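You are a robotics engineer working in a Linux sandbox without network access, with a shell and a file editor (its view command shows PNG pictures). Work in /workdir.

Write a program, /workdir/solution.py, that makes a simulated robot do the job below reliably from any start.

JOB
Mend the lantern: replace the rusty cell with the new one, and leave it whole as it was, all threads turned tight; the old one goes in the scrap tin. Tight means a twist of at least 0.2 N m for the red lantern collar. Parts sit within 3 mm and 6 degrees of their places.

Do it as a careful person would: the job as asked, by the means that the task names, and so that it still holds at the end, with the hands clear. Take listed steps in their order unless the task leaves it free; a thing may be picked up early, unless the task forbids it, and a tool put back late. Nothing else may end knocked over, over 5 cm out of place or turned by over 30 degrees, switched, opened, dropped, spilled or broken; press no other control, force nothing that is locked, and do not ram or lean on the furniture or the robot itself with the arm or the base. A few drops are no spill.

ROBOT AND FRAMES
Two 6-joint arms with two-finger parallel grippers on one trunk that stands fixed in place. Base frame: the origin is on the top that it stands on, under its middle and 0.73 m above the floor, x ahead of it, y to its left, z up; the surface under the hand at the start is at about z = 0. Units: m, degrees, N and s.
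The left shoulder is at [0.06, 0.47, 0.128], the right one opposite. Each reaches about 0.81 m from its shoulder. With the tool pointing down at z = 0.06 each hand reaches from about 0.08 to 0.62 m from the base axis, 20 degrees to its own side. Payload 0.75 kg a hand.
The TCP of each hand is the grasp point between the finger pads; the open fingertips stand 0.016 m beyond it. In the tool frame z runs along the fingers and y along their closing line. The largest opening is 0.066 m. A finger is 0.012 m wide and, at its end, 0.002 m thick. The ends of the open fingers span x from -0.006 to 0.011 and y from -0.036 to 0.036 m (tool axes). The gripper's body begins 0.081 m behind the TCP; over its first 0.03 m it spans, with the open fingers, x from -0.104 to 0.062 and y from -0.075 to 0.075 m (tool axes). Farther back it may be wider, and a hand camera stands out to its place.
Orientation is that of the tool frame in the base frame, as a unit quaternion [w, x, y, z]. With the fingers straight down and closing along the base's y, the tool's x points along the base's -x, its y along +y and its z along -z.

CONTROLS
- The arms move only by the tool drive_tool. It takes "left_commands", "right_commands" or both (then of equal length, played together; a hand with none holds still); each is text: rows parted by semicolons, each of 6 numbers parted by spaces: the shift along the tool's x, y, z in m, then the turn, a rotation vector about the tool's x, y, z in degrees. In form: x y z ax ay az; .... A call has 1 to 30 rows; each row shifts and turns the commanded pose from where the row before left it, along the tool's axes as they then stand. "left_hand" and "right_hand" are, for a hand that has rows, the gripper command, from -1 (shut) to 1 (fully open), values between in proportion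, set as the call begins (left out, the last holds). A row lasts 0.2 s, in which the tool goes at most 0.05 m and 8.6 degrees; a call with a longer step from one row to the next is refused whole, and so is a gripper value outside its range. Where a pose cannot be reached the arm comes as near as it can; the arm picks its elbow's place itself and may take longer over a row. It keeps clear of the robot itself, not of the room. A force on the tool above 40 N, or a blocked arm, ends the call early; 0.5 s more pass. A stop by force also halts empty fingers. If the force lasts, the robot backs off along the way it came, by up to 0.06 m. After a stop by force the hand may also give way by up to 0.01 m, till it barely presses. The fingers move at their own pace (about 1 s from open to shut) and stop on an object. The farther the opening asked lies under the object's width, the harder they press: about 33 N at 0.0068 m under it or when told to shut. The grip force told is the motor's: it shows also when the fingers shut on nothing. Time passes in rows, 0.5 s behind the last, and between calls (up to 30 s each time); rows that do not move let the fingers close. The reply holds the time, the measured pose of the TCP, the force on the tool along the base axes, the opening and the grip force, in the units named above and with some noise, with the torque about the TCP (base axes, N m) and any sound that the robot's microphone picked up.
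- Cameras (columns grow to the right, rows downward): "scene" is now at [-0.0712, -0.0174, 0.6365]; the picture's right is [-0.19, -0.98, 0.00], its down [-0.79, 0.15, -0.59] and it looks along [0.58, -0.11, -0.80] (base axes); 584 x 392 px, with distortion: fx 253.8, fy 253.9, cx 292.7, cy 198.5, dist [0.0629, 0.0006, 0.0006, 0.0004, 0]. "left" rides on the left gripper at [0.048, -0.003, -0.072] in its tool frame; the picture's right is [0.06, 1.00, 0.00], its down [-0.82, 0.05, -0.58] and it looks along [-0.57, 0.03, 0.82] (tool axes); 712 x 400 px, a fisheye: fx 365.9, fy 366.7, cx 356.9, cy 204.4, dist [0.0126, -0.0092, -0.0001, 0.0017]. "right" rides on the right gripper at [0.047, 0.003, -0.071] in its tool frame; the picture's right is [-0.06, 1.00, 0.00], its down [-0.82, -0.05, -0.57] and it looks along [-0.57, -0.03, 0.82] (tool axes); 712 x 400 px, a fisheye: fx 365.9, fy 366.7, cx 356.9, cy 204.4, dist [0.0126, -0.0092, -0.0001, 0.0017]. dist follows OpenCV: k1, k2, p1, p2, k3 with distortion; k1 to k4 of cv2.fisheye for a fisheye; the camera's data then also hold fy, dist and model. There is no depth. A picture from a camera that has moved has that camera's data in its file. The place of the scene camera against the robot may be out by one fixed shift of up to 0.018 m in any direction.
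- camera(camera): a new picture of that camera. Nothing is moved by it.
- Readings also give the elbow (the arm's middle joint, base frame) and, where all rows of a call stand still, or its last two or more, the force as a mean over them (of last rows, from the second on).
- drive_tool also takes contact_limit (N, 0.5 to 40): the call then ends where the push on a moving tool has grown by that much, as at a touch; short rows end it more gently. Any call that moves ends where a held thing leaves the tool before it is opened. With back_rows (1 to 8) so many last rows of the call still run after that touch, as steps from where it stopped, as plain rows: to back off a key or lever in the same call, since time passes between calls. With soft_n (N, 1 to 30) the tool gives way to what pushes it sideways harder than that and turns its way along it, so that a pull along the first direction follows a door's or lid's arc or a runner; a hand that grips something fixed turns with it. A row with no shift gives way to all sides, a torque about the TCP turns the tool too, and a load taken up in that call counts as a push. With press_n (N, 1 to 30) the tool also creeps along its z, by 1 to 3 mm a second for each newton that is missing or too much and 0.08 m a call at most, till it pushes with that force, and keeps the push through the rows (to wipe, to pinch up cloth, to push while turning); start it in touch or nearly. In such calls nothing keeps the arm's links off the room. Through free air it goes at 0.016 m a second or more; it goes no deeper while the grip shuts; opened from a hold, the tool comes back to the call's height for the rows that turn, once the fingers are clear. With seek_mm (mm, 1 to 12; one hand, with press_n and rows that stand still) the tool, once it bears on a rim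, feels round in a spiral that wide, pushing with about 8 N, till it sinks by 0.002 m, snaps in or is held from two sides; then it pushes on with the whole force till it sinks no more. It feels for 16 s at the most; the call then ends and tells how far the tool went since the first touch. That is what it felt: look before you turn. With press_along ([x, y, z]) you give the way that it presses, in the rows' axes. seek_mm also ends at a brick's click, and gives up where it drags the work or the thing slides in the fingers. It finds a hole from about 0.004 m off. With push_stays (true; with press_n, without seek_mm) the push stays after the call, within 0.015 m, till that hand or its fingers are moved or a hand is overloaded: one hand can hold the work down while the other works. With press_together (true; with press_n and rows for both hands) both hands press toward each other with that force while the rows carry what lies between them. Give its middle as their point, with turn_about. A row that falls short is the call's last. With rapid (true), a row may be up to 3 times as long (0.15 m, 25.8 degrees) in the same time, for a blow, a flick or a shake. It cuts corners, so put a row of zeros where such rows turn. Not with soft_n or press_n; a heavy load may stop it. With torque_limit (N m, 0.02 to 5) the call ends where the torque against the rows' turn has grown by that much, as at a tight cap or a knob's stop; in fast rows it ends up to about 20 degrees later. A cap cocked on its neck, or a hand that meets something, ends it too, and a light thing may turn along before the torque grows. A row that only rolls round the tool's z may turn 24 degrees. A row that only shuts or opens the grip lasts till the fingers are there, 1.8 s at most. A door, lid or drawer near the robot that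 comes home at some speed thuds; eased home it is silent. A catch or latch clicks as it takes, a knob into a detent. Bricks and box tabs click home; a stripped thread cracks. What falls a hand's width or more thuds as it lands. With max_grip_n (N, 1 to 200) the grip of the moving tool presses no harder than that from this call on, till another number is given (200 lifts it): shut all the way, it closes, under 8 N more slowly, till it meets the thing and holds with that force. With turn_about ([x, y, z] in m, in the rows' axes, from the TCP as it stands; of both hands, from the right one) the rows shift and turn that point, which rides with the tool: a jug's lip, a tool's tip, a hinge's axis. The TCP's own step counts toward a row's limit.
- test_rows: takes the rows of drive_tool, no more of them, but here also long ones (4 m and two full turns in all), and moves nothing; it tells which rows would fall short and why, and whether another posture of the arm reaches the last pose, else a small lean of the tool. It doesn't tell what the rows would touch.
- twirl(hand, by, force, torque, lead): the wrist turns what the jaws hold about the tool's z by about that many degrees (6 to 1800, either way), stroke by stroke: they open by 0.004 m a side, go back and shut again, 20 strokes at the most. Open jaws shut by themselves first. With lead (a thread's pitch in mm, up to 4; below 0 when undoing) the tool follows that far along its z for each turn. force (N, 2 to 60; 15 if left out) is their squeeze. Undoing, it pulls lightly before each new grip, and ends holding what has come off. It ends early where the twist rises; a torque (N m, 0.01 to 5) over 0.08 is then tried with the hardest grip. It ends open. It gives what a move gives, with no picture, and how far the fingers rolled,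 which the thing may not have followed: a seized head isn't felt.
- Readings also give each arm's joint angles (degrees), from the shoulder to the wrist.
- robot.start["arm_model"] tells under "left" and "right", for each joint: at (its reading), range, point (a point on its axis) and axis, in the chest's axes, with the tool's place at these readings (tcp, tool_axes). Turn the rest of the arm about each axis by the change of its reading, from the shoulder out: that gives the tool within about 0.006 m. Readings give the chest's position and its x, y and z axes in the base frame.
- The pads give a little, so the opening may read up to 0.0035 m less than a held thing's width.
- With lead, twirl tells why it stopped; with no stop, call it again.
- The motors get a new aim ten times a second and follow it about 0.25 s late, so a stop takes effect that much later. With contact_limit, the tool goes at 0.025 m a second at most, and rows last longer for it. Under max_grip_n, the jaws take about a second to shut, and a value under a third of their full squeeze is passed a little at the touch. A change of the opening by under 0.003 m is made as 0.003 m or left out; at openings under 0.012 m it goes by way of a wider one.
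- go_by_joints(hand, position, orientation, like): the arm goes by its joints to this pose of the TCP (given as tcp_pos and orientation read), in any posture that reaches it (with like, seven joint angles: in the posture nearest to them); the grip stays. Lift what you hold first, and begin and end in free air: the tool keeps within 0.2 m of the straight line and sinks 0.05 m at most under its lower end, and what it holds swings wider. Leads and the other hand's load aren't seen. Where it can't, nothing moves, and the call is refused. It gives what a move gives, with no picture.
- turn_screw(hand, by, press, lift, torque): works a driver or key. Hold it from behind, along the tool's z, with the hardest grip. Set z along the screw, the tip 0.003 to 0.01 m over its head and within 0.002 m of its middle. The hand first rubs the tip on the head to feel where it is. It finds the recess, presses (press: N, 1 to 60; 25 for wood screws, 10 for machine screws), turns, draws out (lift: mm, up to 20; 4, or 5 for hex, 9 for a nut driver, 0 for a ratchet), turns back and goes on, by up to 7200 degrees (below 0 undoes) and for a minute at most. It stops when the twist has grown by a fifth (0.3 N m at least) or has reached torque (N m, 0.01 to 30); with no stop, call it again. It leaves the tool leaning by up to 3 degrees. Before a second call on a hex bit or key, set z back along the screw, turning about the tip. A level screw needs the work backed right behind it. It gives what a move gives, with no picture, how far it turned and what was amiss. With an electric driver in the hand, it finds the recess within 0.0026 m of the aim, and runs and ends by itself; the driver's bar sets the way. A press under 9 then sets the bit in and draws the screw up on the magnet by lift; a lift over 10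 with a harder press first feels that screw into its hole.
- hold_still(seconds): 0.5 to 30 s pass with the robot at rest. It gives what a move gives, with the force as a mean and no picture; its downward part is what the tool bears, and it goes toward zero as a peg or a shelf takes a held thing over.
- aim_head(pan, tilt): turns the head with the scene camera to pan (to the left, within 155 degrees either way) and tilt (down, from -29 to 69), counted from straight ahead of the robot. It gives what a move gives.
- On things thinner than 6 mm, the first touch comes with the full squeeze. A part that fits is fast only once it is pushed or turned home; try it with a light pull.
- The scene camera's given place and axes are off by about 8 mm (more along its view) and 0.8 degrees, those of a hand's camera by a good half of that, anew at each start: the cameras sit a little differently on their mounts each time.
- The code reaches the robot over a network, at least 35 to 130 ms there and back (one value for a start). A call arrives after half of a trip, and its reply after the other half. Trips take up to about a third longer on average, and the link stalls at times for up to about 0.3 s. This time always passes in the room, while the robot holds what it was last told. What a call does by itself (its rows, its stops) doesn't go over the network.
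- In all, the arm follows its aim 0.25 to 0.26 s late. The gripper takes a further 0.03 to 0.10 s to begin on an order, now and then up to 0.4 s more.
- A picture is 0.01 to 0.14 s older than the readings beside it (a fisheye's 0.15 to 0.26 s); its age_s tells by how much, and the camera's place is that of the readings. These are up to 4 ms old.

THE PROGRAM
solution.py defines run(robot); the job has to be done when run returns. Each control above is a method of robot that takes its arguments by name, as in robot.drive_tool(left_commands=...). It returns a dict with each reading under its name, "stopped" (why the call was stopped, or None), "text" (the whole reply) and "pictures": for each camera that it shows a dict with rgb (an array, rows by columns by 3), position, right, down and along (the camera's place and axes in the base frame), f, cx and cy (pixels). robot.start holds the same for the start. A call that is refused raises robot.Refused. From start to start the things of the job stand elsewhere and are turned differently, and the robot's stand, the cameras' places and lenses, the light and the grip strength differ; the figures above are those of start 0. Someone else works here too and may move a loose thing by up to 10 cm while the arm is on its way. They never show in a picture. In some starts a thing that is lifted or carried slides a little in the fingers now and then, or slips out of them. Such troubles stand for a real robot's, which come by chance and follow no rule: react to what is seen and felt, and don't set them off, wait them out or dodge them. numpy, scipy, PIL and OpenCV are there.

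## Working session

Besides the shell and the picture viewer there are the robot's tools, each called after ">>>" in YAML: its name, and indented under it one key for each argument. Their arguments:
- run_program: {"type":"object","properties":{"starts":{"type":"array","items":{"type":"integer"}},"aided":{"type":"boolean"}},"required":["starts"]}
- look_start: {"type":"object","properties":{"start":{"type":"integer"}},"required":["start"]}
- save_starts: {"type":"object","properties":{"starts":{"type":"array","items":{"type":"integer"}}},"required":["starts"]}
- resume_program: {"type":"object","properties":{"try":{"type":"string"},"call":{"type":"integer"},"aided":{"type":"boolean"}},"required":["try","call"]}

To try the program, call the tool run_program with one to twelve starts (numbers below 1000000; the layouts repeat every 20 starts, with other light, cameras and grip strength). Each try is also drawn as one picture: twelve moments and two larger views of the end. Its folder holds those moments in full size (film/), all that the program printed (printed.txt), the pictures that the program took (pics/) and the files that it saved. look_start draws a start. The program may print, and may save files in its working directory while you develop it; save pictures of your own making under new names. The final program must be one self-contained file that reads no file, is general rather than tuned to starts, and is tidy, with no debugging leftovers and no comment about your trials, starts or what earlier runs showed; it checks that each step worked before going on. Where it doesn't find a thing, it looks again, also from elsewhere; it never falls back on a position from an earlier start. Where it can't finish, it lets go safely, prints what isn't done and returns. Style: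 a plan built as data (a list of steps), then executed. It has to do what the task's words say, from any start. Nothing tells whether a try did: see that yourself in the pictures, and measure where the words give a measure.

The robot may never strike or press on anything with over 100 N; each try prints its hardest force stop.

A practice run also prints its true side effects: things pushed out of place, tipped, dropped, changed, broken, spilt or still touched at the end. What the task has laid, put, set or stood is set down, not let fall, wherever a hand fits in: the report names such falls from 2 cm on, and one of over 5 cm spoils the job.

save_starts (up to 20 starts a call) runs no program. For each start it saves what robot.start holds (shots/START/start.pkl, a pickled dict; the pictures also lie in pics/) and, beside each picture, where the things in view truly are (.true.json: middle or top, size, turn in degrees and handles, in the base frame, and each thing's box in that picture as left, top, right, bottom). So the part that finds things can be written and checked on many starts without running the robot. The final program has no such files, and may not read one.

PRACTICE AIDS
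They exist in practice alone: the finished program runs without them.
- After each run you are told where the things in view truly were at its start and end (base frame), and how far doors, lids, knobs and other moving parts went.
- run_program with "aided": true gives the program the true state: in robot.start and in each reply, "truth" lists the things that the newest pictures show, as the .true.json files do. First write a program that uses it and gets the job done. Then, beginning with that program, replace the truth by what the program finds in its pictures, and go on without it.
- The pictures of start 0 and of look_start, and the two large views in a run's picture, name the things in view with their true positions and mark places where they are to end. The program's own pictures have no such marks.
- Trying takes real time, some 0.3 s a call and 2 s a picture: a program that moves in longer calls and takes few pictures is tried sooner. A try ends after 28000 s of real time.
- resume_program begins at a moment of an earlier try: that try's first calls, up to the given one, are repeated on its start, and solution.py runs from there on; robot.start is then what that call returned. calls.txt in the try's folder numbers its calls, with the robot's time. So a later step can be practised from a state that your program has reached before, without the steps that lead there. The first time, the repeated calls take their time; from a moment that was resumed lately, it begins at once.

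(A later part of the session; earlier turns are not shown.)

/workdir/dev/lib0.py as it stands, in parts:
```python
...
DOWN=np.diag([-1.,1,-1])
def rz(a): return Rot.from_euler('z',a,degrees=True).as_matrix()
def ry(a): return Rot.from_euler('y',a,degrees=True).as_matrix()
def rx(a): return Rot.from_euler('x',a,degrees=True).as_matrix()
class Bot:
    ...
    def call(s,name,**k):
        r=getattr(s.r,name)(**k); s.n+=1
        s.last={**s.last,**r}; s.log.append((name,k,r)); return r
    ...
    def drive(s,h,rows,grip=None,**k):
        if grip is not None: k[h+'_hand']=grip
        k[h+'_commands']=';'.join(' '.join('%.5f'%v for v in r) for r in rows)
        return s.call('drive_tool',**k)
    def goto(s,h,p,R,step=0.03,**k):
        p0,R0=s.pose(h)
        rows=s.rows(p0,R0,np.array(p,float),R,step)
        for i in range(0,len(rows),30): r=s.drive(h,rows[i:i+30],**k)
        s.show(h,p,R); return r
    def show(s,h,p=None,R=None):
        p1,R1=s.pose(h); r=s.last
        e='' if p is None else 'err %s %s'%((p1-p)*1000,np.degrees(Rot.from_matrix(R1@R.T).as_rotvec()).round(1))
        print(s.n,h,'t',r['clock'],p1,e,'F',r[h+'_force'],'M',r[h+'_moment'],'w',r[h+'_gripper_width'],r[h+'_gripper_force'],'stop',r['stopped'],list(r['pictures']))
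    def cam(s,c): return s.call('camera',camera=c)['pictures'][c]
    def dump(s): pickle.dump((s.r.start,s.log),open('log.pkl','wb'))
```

View /workdir/runs/002_start0/film.png

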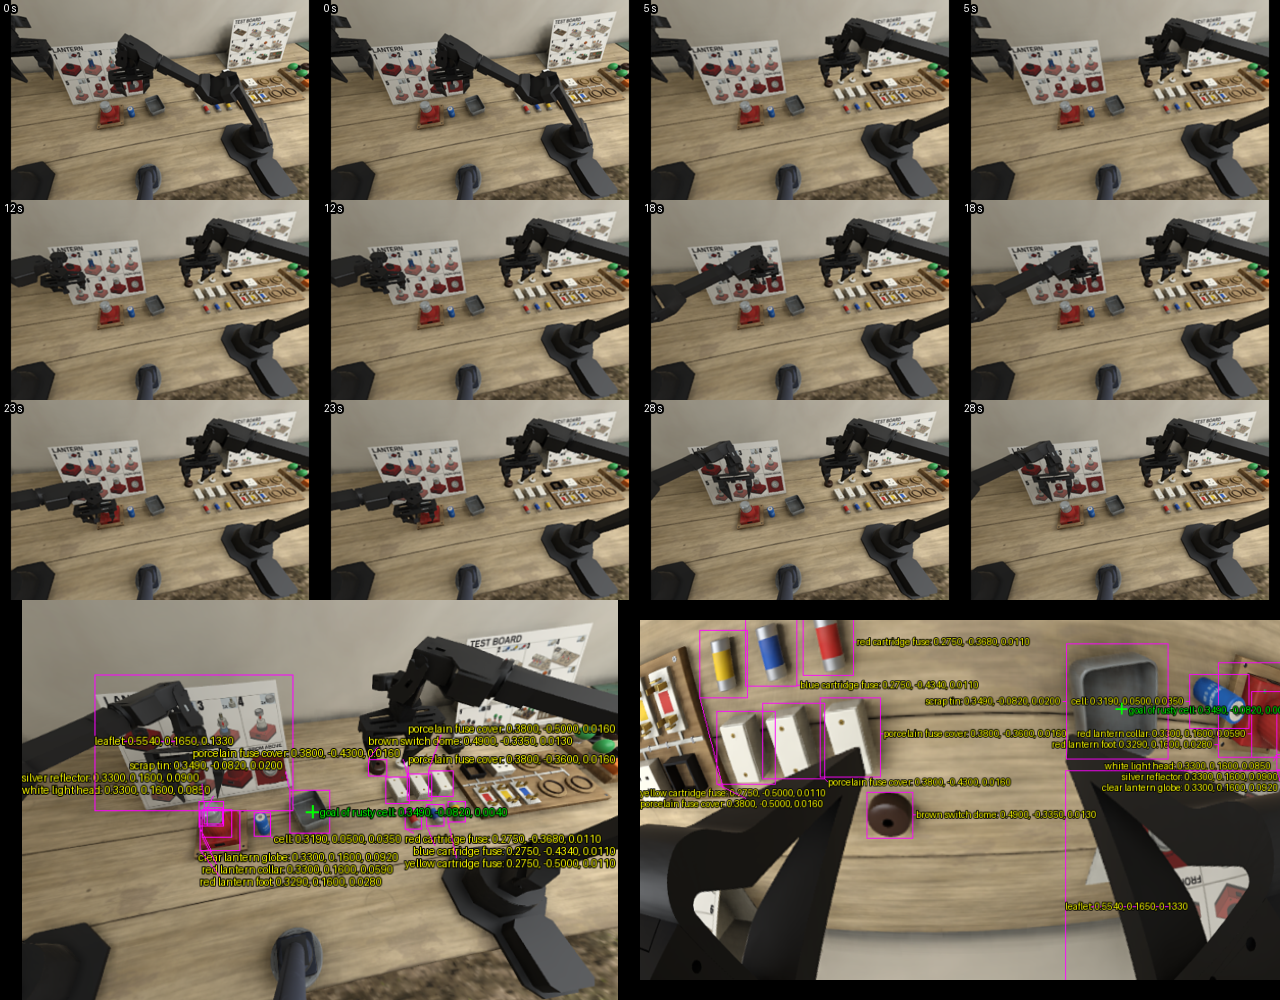

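```bash
cd /workdir; cat > dev/mont.py <<'E'
import sys,cv2,numpy as np
# usage: mont.py out cols scale rot files...
out,cols,sc,rot=sys.argv[1],int(sys.argv[2]),float(sys.argv[3]),int(sys.argv[4])
ims=[]
for f in sys.argv[5:]:
    im=cv2.imread(f)
    if rot: im=im[::-1,::-1].copy()
    im=cv2.resize(im,(int(712*sc),int(400*sc)),interpolation=cv2.INTER_CUBIC if sc>1 else cv2.INTER_AREA)
    cv2.putText(im,f.split('/')[-1][:-4],(4,16),0,0.5,(0,255,255),1)
    ims.append(im)
while len(ims)%cols: ims.append(ims[0]*0)
cv2.imwrite(out,np.vstack([np.hstack(ims[i:i+cols]) for i in range(0,len(ims),cols)]))
E
P=runs/002_start0/pics; python3 dev/mont.py dev/m.png 2 1.3 1 $P/0{12,15,17,19,21,24}_left.png;  python3 dev/mont.py dev/m2.png 2 1.3 1 $P/0{26,28,30,32,35,37,40}_left.png
```

```text
(no output)
```

View /workdir/dev/m.png

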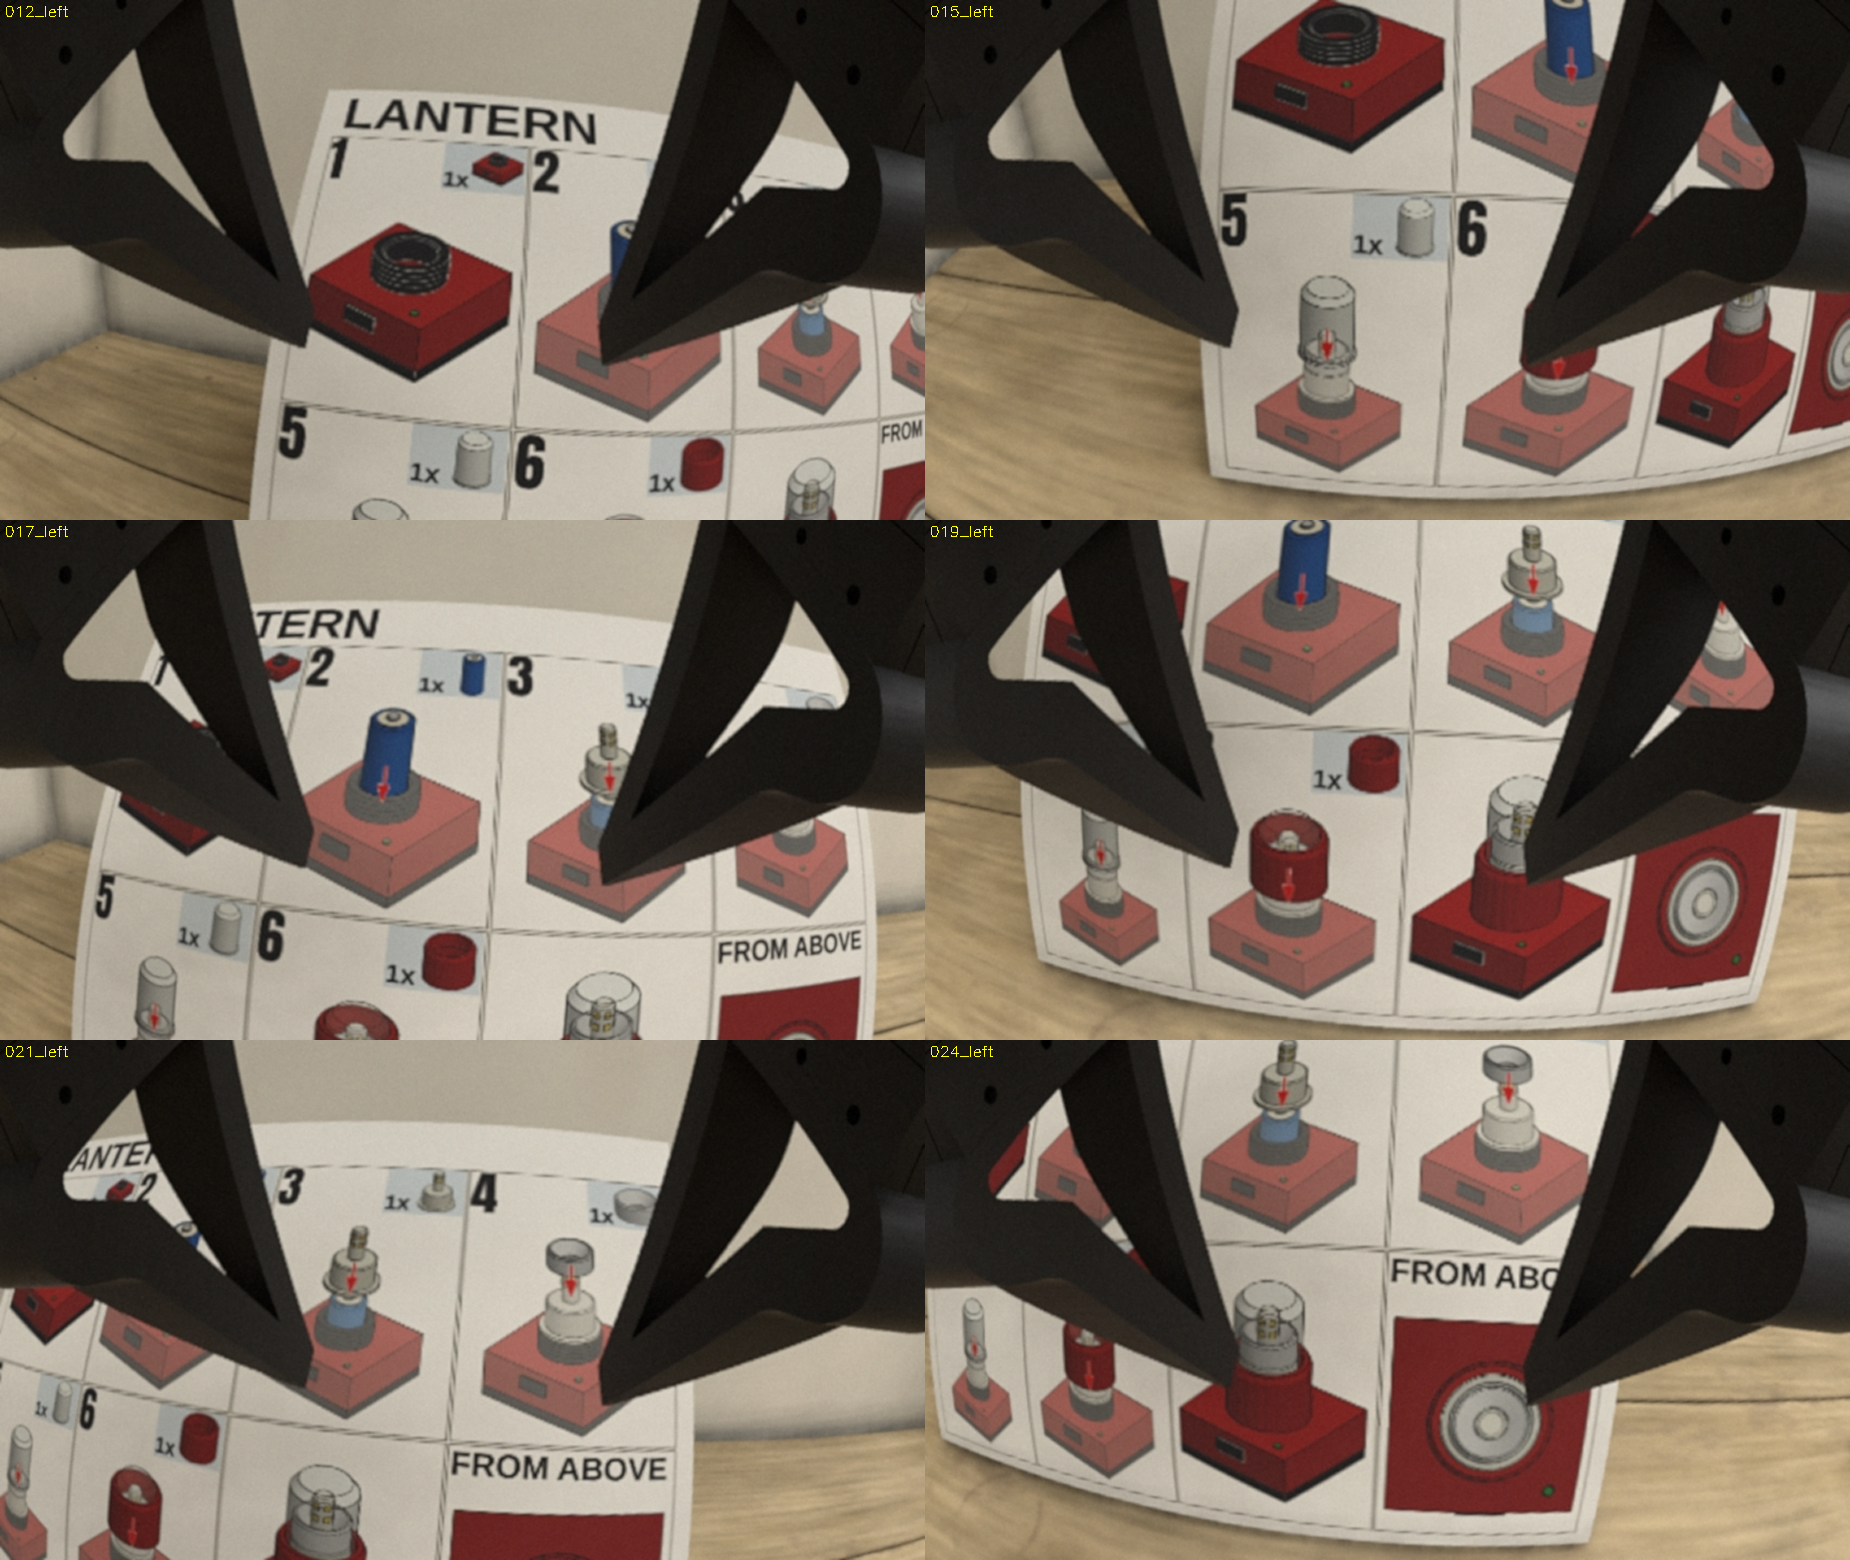

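View /workdir/dev/m2.png

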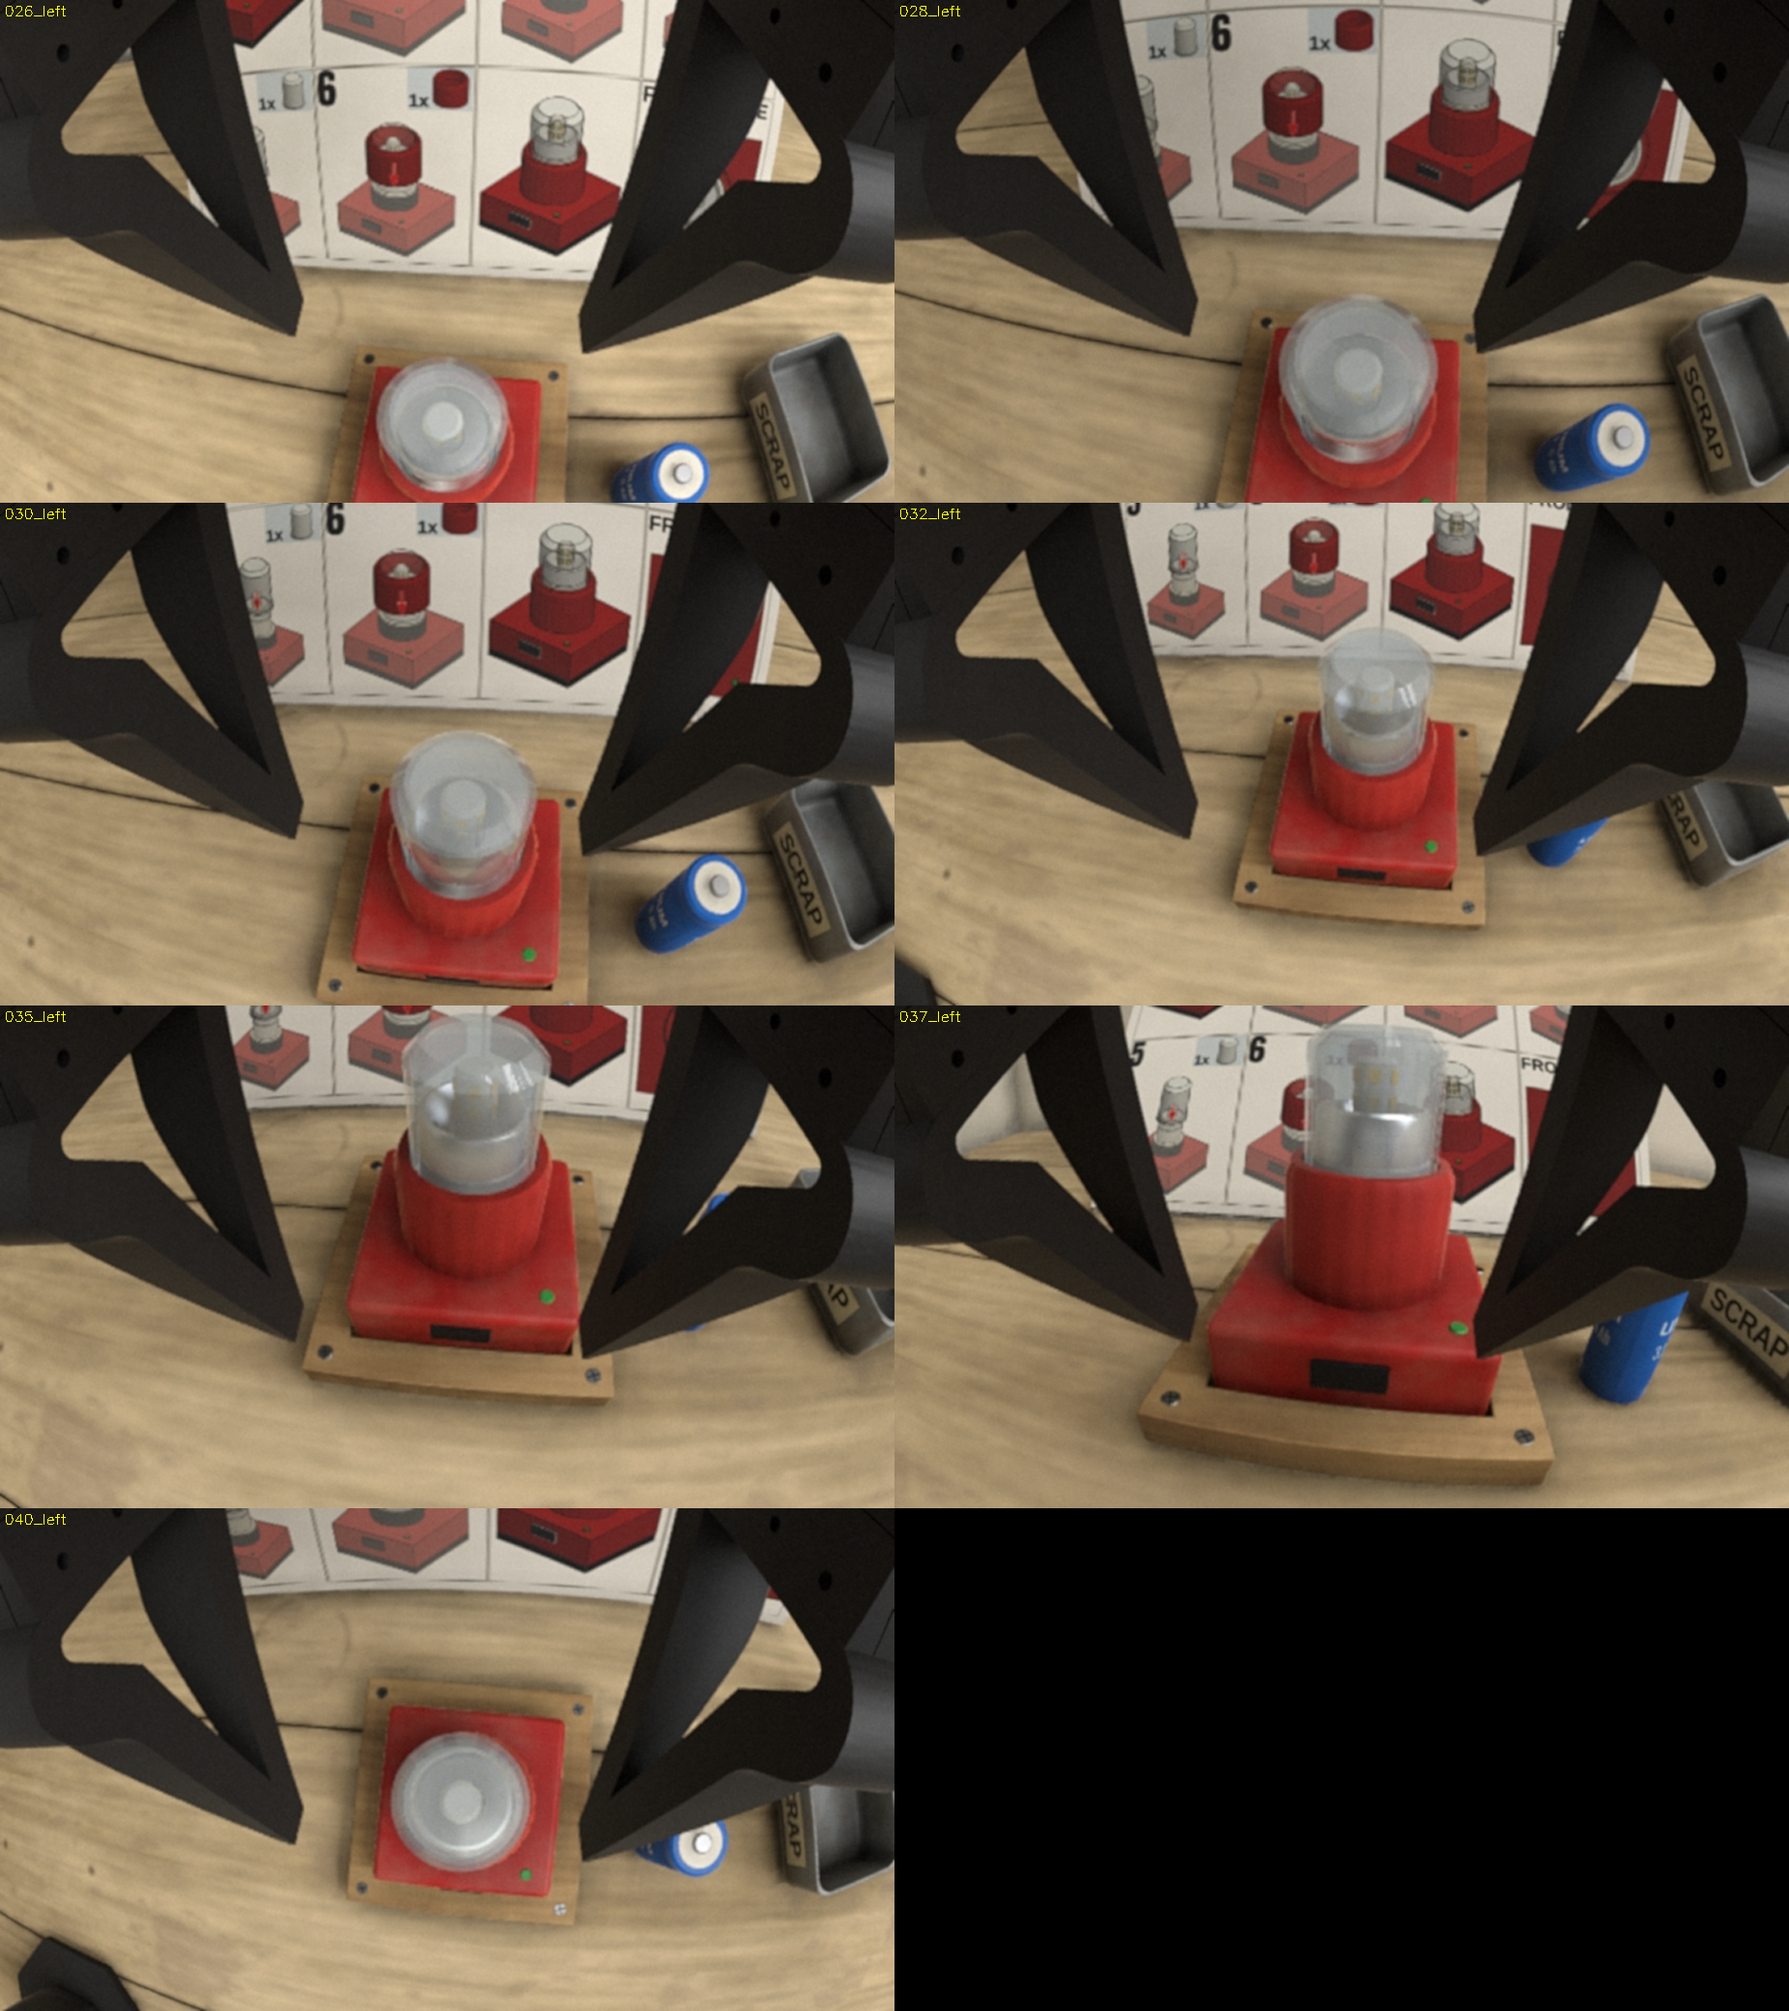

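```bash
cd /workdir; cat > dev/geo.py <<'E'
import numpy as np, cv2, pickle, json
from scipy.spatial.transform import Rotation as Rot
np.set_printoptions(precision=4, suppress=True, linewidth=200)
class Cam:
    def __init__(s,p):
        s.rgb=p.get('rgb'); s.p=np.array(p['position'],float)
        M=np.array([p['right'],p['down'],p['along']],float).T
        u,_,v=np.linalg.svd(M); s.R=u@v
        s.f=np.array([p['f'],p.get('fy',p['f'])]); s.c=np.array([p['cx'],p['cy']]); s.k=np.array(p['dist'],float); s.fish=p['model']=='fisheye'
    def px(s,X):
        X=np.atleast_2d(X)
        if s.fish:
            r=np.hypot(X[:,0],X[:,1])+1e-12; t=np.arctan2(r,X[:,2]); t2=t*t
            d=t*(1+t2*(s.k[0]+t2*(s.k[1]+t2*(s.k[2]+t2*s.k[3]))))
            return X[:,:2]*(d/r)[:,None]*s.f+s.c
        x=X[:,0]/X[:,2];y=X[:,1]/X[:,2];r2=x*x+y*y;k=s.k
        g=1+r2*(k[0]+r2*(k[1]+r2*k[4]))
        return np.c_[x*g+2*k[2]*x*y+k[3]*(r2+2*x*x),y*g+k[2]*(r2+2*y*y)+2*k[3]*x*y]*s.f+s.c
    def proj(s,P,R=None,p=None):
        R=s.R if R is None else R; p=s.p if p is None else p
        return s.px((np.atleast_2d(P)-p)@R)
    def ray(s,uv):
        q=(np.atleast_2d(uv)-s.c)/s.f
        if s.fish:
            d=np.hypot(*q.T)+1e-12;t=d.copy()
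            for i in range(8):
                t2=t*t;t=d/(1+t2*(s.k[0]+t2*(s.k[1]+t2*(s.k[2]+t2*s.k[3]))))
            return np.c_[q*(np.sin(t)/d)[:,None],np.cos(t)]
        x=q.copy()
        for i in range(10):
            x+=q-(s.px(np.c_[x,np.ones(len(x))])-s.c)/s.f
        v=np.c_[x,np.ones(len(x))];return v/np.linalg.norm(v,axis=1)[:,None]
    def hit(s,uv,z):
        d=s.ray(uv)@s.R.T; return s.p+d*((z-s.p[2])/d[:,2])[:,None]
def load(f):
    p=json.load(open(f[:-4]+'.json')); p['rgb']=cv2.imread(f)[...,::-1].copy(); return Cam(p)
E
cat > dev/crop.py <<'E'
import sys,cv2,numpy as np
# crop.py out scale x0 y0 x1 y1 files (side by side, grid ticks)
out,sc=sys.argv[1],int(sys.argv[2]);x0,y0,x1,y1=map(int,sys.argv[3:7]);ims=[]
for f in sys.argv[7:]:
    im=cv2.resize(cv2.imread(f)[y0:y1,x0:x1],None,fx=sc,fy=sc,interpolation=cv2.INTER_CUBIC)
    for x in range((x0+19)//20*20,x1,20):
        X=int((x-x0+.5)*sc);cv2.line(im,(X,0),(X,8),(0,255,255),1);cv2.putText(im,str(x),(X-10,20),0,0.35,(0,255,255),1)
    for y in range((y0+19)//20*20,y1,20):
        Y=int((y-y0+.5)*sc);cv2.line(im,(0,Y),(8,Y),(0,255,255),1);cv2.putText(im,str(y),(10,Y+4),0,0.35,(0,255,255),1)
    ims.append(im)
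cv2.imwrite(out,np.hstack(ims))
E
P=runs/002_start0/pics; python3 dev/crop.py dev/m.png 3 180 0 530 400 $P/037_left.png; cat > dev/ba1.py <<'E'
import sys;sys.path.insert(0,'dev')
from geo import *
from scipy.optimize import least_squares
P='runs/002_start0/pics/'
k=712/909
def m(x,y,c,r): return np.array([711-(x-909*c)*k,399-(y-511*r)*k])
obs={'030':{0:m(380,800,0,1),1:m(580,816,0,1),2:m(340,1001,0,1),4:m(538,970,0,1)},
'032':{0:m(1309,731,1,1),1:m(1487,745,1,1),2:m(1271,901,1,1),3:m(1492,922,1,1),4:m(1454,860,1,1)},
'035':{0:m(382,1185,0,2),1:m(587,1198,0,2),2:m(330,1374,0,2),3:m(603,1398,0,2),4:m(556,1318,0,2)},
'037':{2:m(1189,1420,1,2),3:m(1548,1461,1,2),4:m(1481,1349,1,2)},
'040':{0:m(388,1720,0,3),1:m(587,1737,0,3),2:m(368,1918,0,3),3:m(570,1941,0,3),4:m(534,1906,0,3)}}
cams={n:load(P+n+'_left.png') for n in obs}
for i in range(5):
    A=np.zeros((3,3));b=np.zeros(3)
    for n,o in obs.items():
        if i in o:
            c=cams[n];d=c.R@c.ray(o[i])[0];M=np.eye(3)-np.outer(d,d);A+=M;b+=M@c.p
    X=np.linalg.solve(A,b);print(i,X,[ (cams[n].proj(X)[0]-o[i]).round(1) for n,o in obs.items() if i in o])
E
python3 dev/ba1.py
```

```text
0 [0.3798 0.2037 0.0062] [array([-2. , -0.5]), array([ 0.3, -0.9]), array([-0.2,  1.1]), array([1.9, 0.4])]
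1 [0.3754 0.0923 0.008 ] [array([-0.8,  1.5]), array([ 0.2, -0.6]), array([-2.2, -0.3]), array([ 2.6, -0.3])]
2 [0.2684 0.2088 0.0118] [array([-2.3,  0.1]), array([0.7, 0.4]), array([1.5, 1.3]), array([-7.7, -2.4]), array([ 4.4, -1.7])]
3 [0.264  0.0993 0.0088] [array([ 1.8, -0. ]), array([-0.6, -1. ]), array([-15. ,   1.9]), array([6.5, 2.6])]
4 [0.2861 0.1229 0.0334] [array([-0.4,  1.8]), array([ 2.2, -1. ]), array([ 0.1, -0.5]), array([-10.9,   0.9]), array([4.6, 0.6])]
```

View /workdir/dev/m.png

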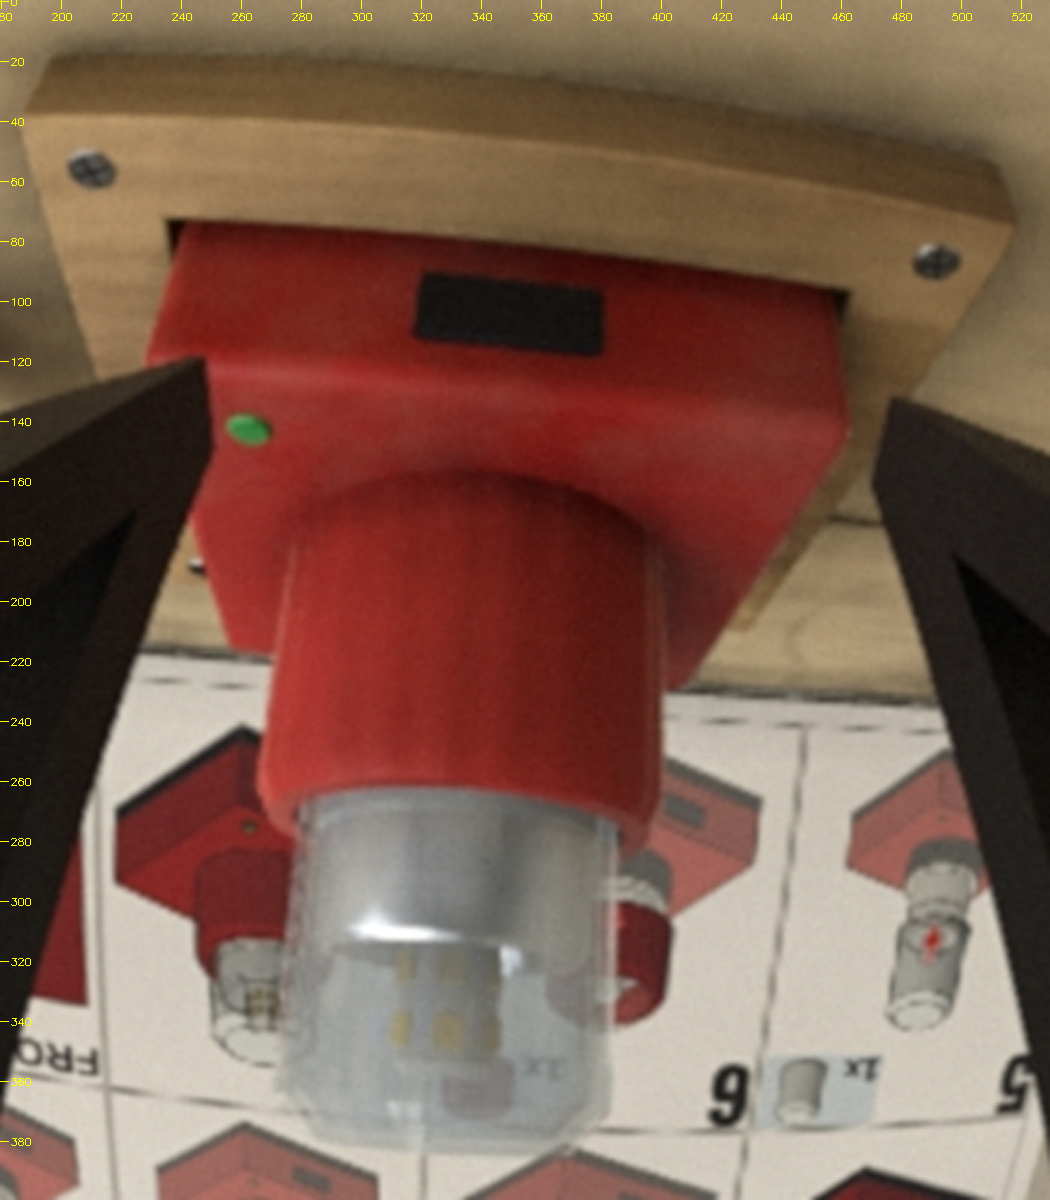

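```bash
cd /workdir; cat > dev/e2.py <<'E'
def truth(r,name):
    for t in (r['truth']['things'] if isinstance(r['truth'],dict) else r['truth']):
        if t['name']==name and 'centre' in t: return t
def run(robot):
    b=Bot(robot); rng=np.random.default_rng(1)
    try:
        L=np.array(truth(robot.start,'red lantern collar')['centre']); L[2]=0.03
        print(L)
        b.goto('right',[0.25,-0.3,0.25],DOWN)
        def view(h,yaw,tilt,roll,d,up=0.0):
            R=rz(yaw)@ry(tilt)@rx(roll)@DOWN
            a=np.radians(30+up)
            p=L-R@(np.array([0.048,0,-0.072])+d*np.array([-np.sin(a),0,np.cos(a)]))
            if p[2]<0.16: p[2]=0.16
            b.goto(h,p,R); b.cam(h)
        for yaw in (0,-30,-60,-90,-120,-90,-60,-30,0,30,60,90,60,30,0):
            view('left',yaw,0,0,0.23)
        for i in range(16):
            view('left',rng.uniform(-100,20),rng.uniform(-20,10),rng.uniform(-15,15),rng.uniform(0.22,0.3),rng.uniform(-5,5))
        b.goto('left',[0.25,0.3,0.2],DOWN)
        for g in (1,0.6,0.2,-0.2,-0.6,-1):
            b.drive('left',[np.zeros(6)]*3,grip=g); b.show('left'); b.cam('left')
        b.drive('left',[np.zeros(6)]*3,grip=1)
        b.goto('left',[0.2,0.4,0.25],DOWN)
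        for i in range(14):
            view('right',rng.uniform(45,85),rng.uniform(-30,-10),rng.uniform(-10,10),rng.uniform(0.24,0.32),rng.uniform(-5,5))
        b.goto('right',[0.2,-0.25,0.2],DOWN)
        for g in (1,0.6,0.2,-0.2,-0.6,-1):
            b.drive('right',[np.zeros(6)]*3,grip=g); b.show('right'); b.cam('right')
        b.call('aim_head',pan=0,tilt=55); print(b.last['text']); b.cam('scene')
    finally: b.dump()
E
cat dev/lib0.py dev/e2.py > solution.py
```

```text
(no output)
```

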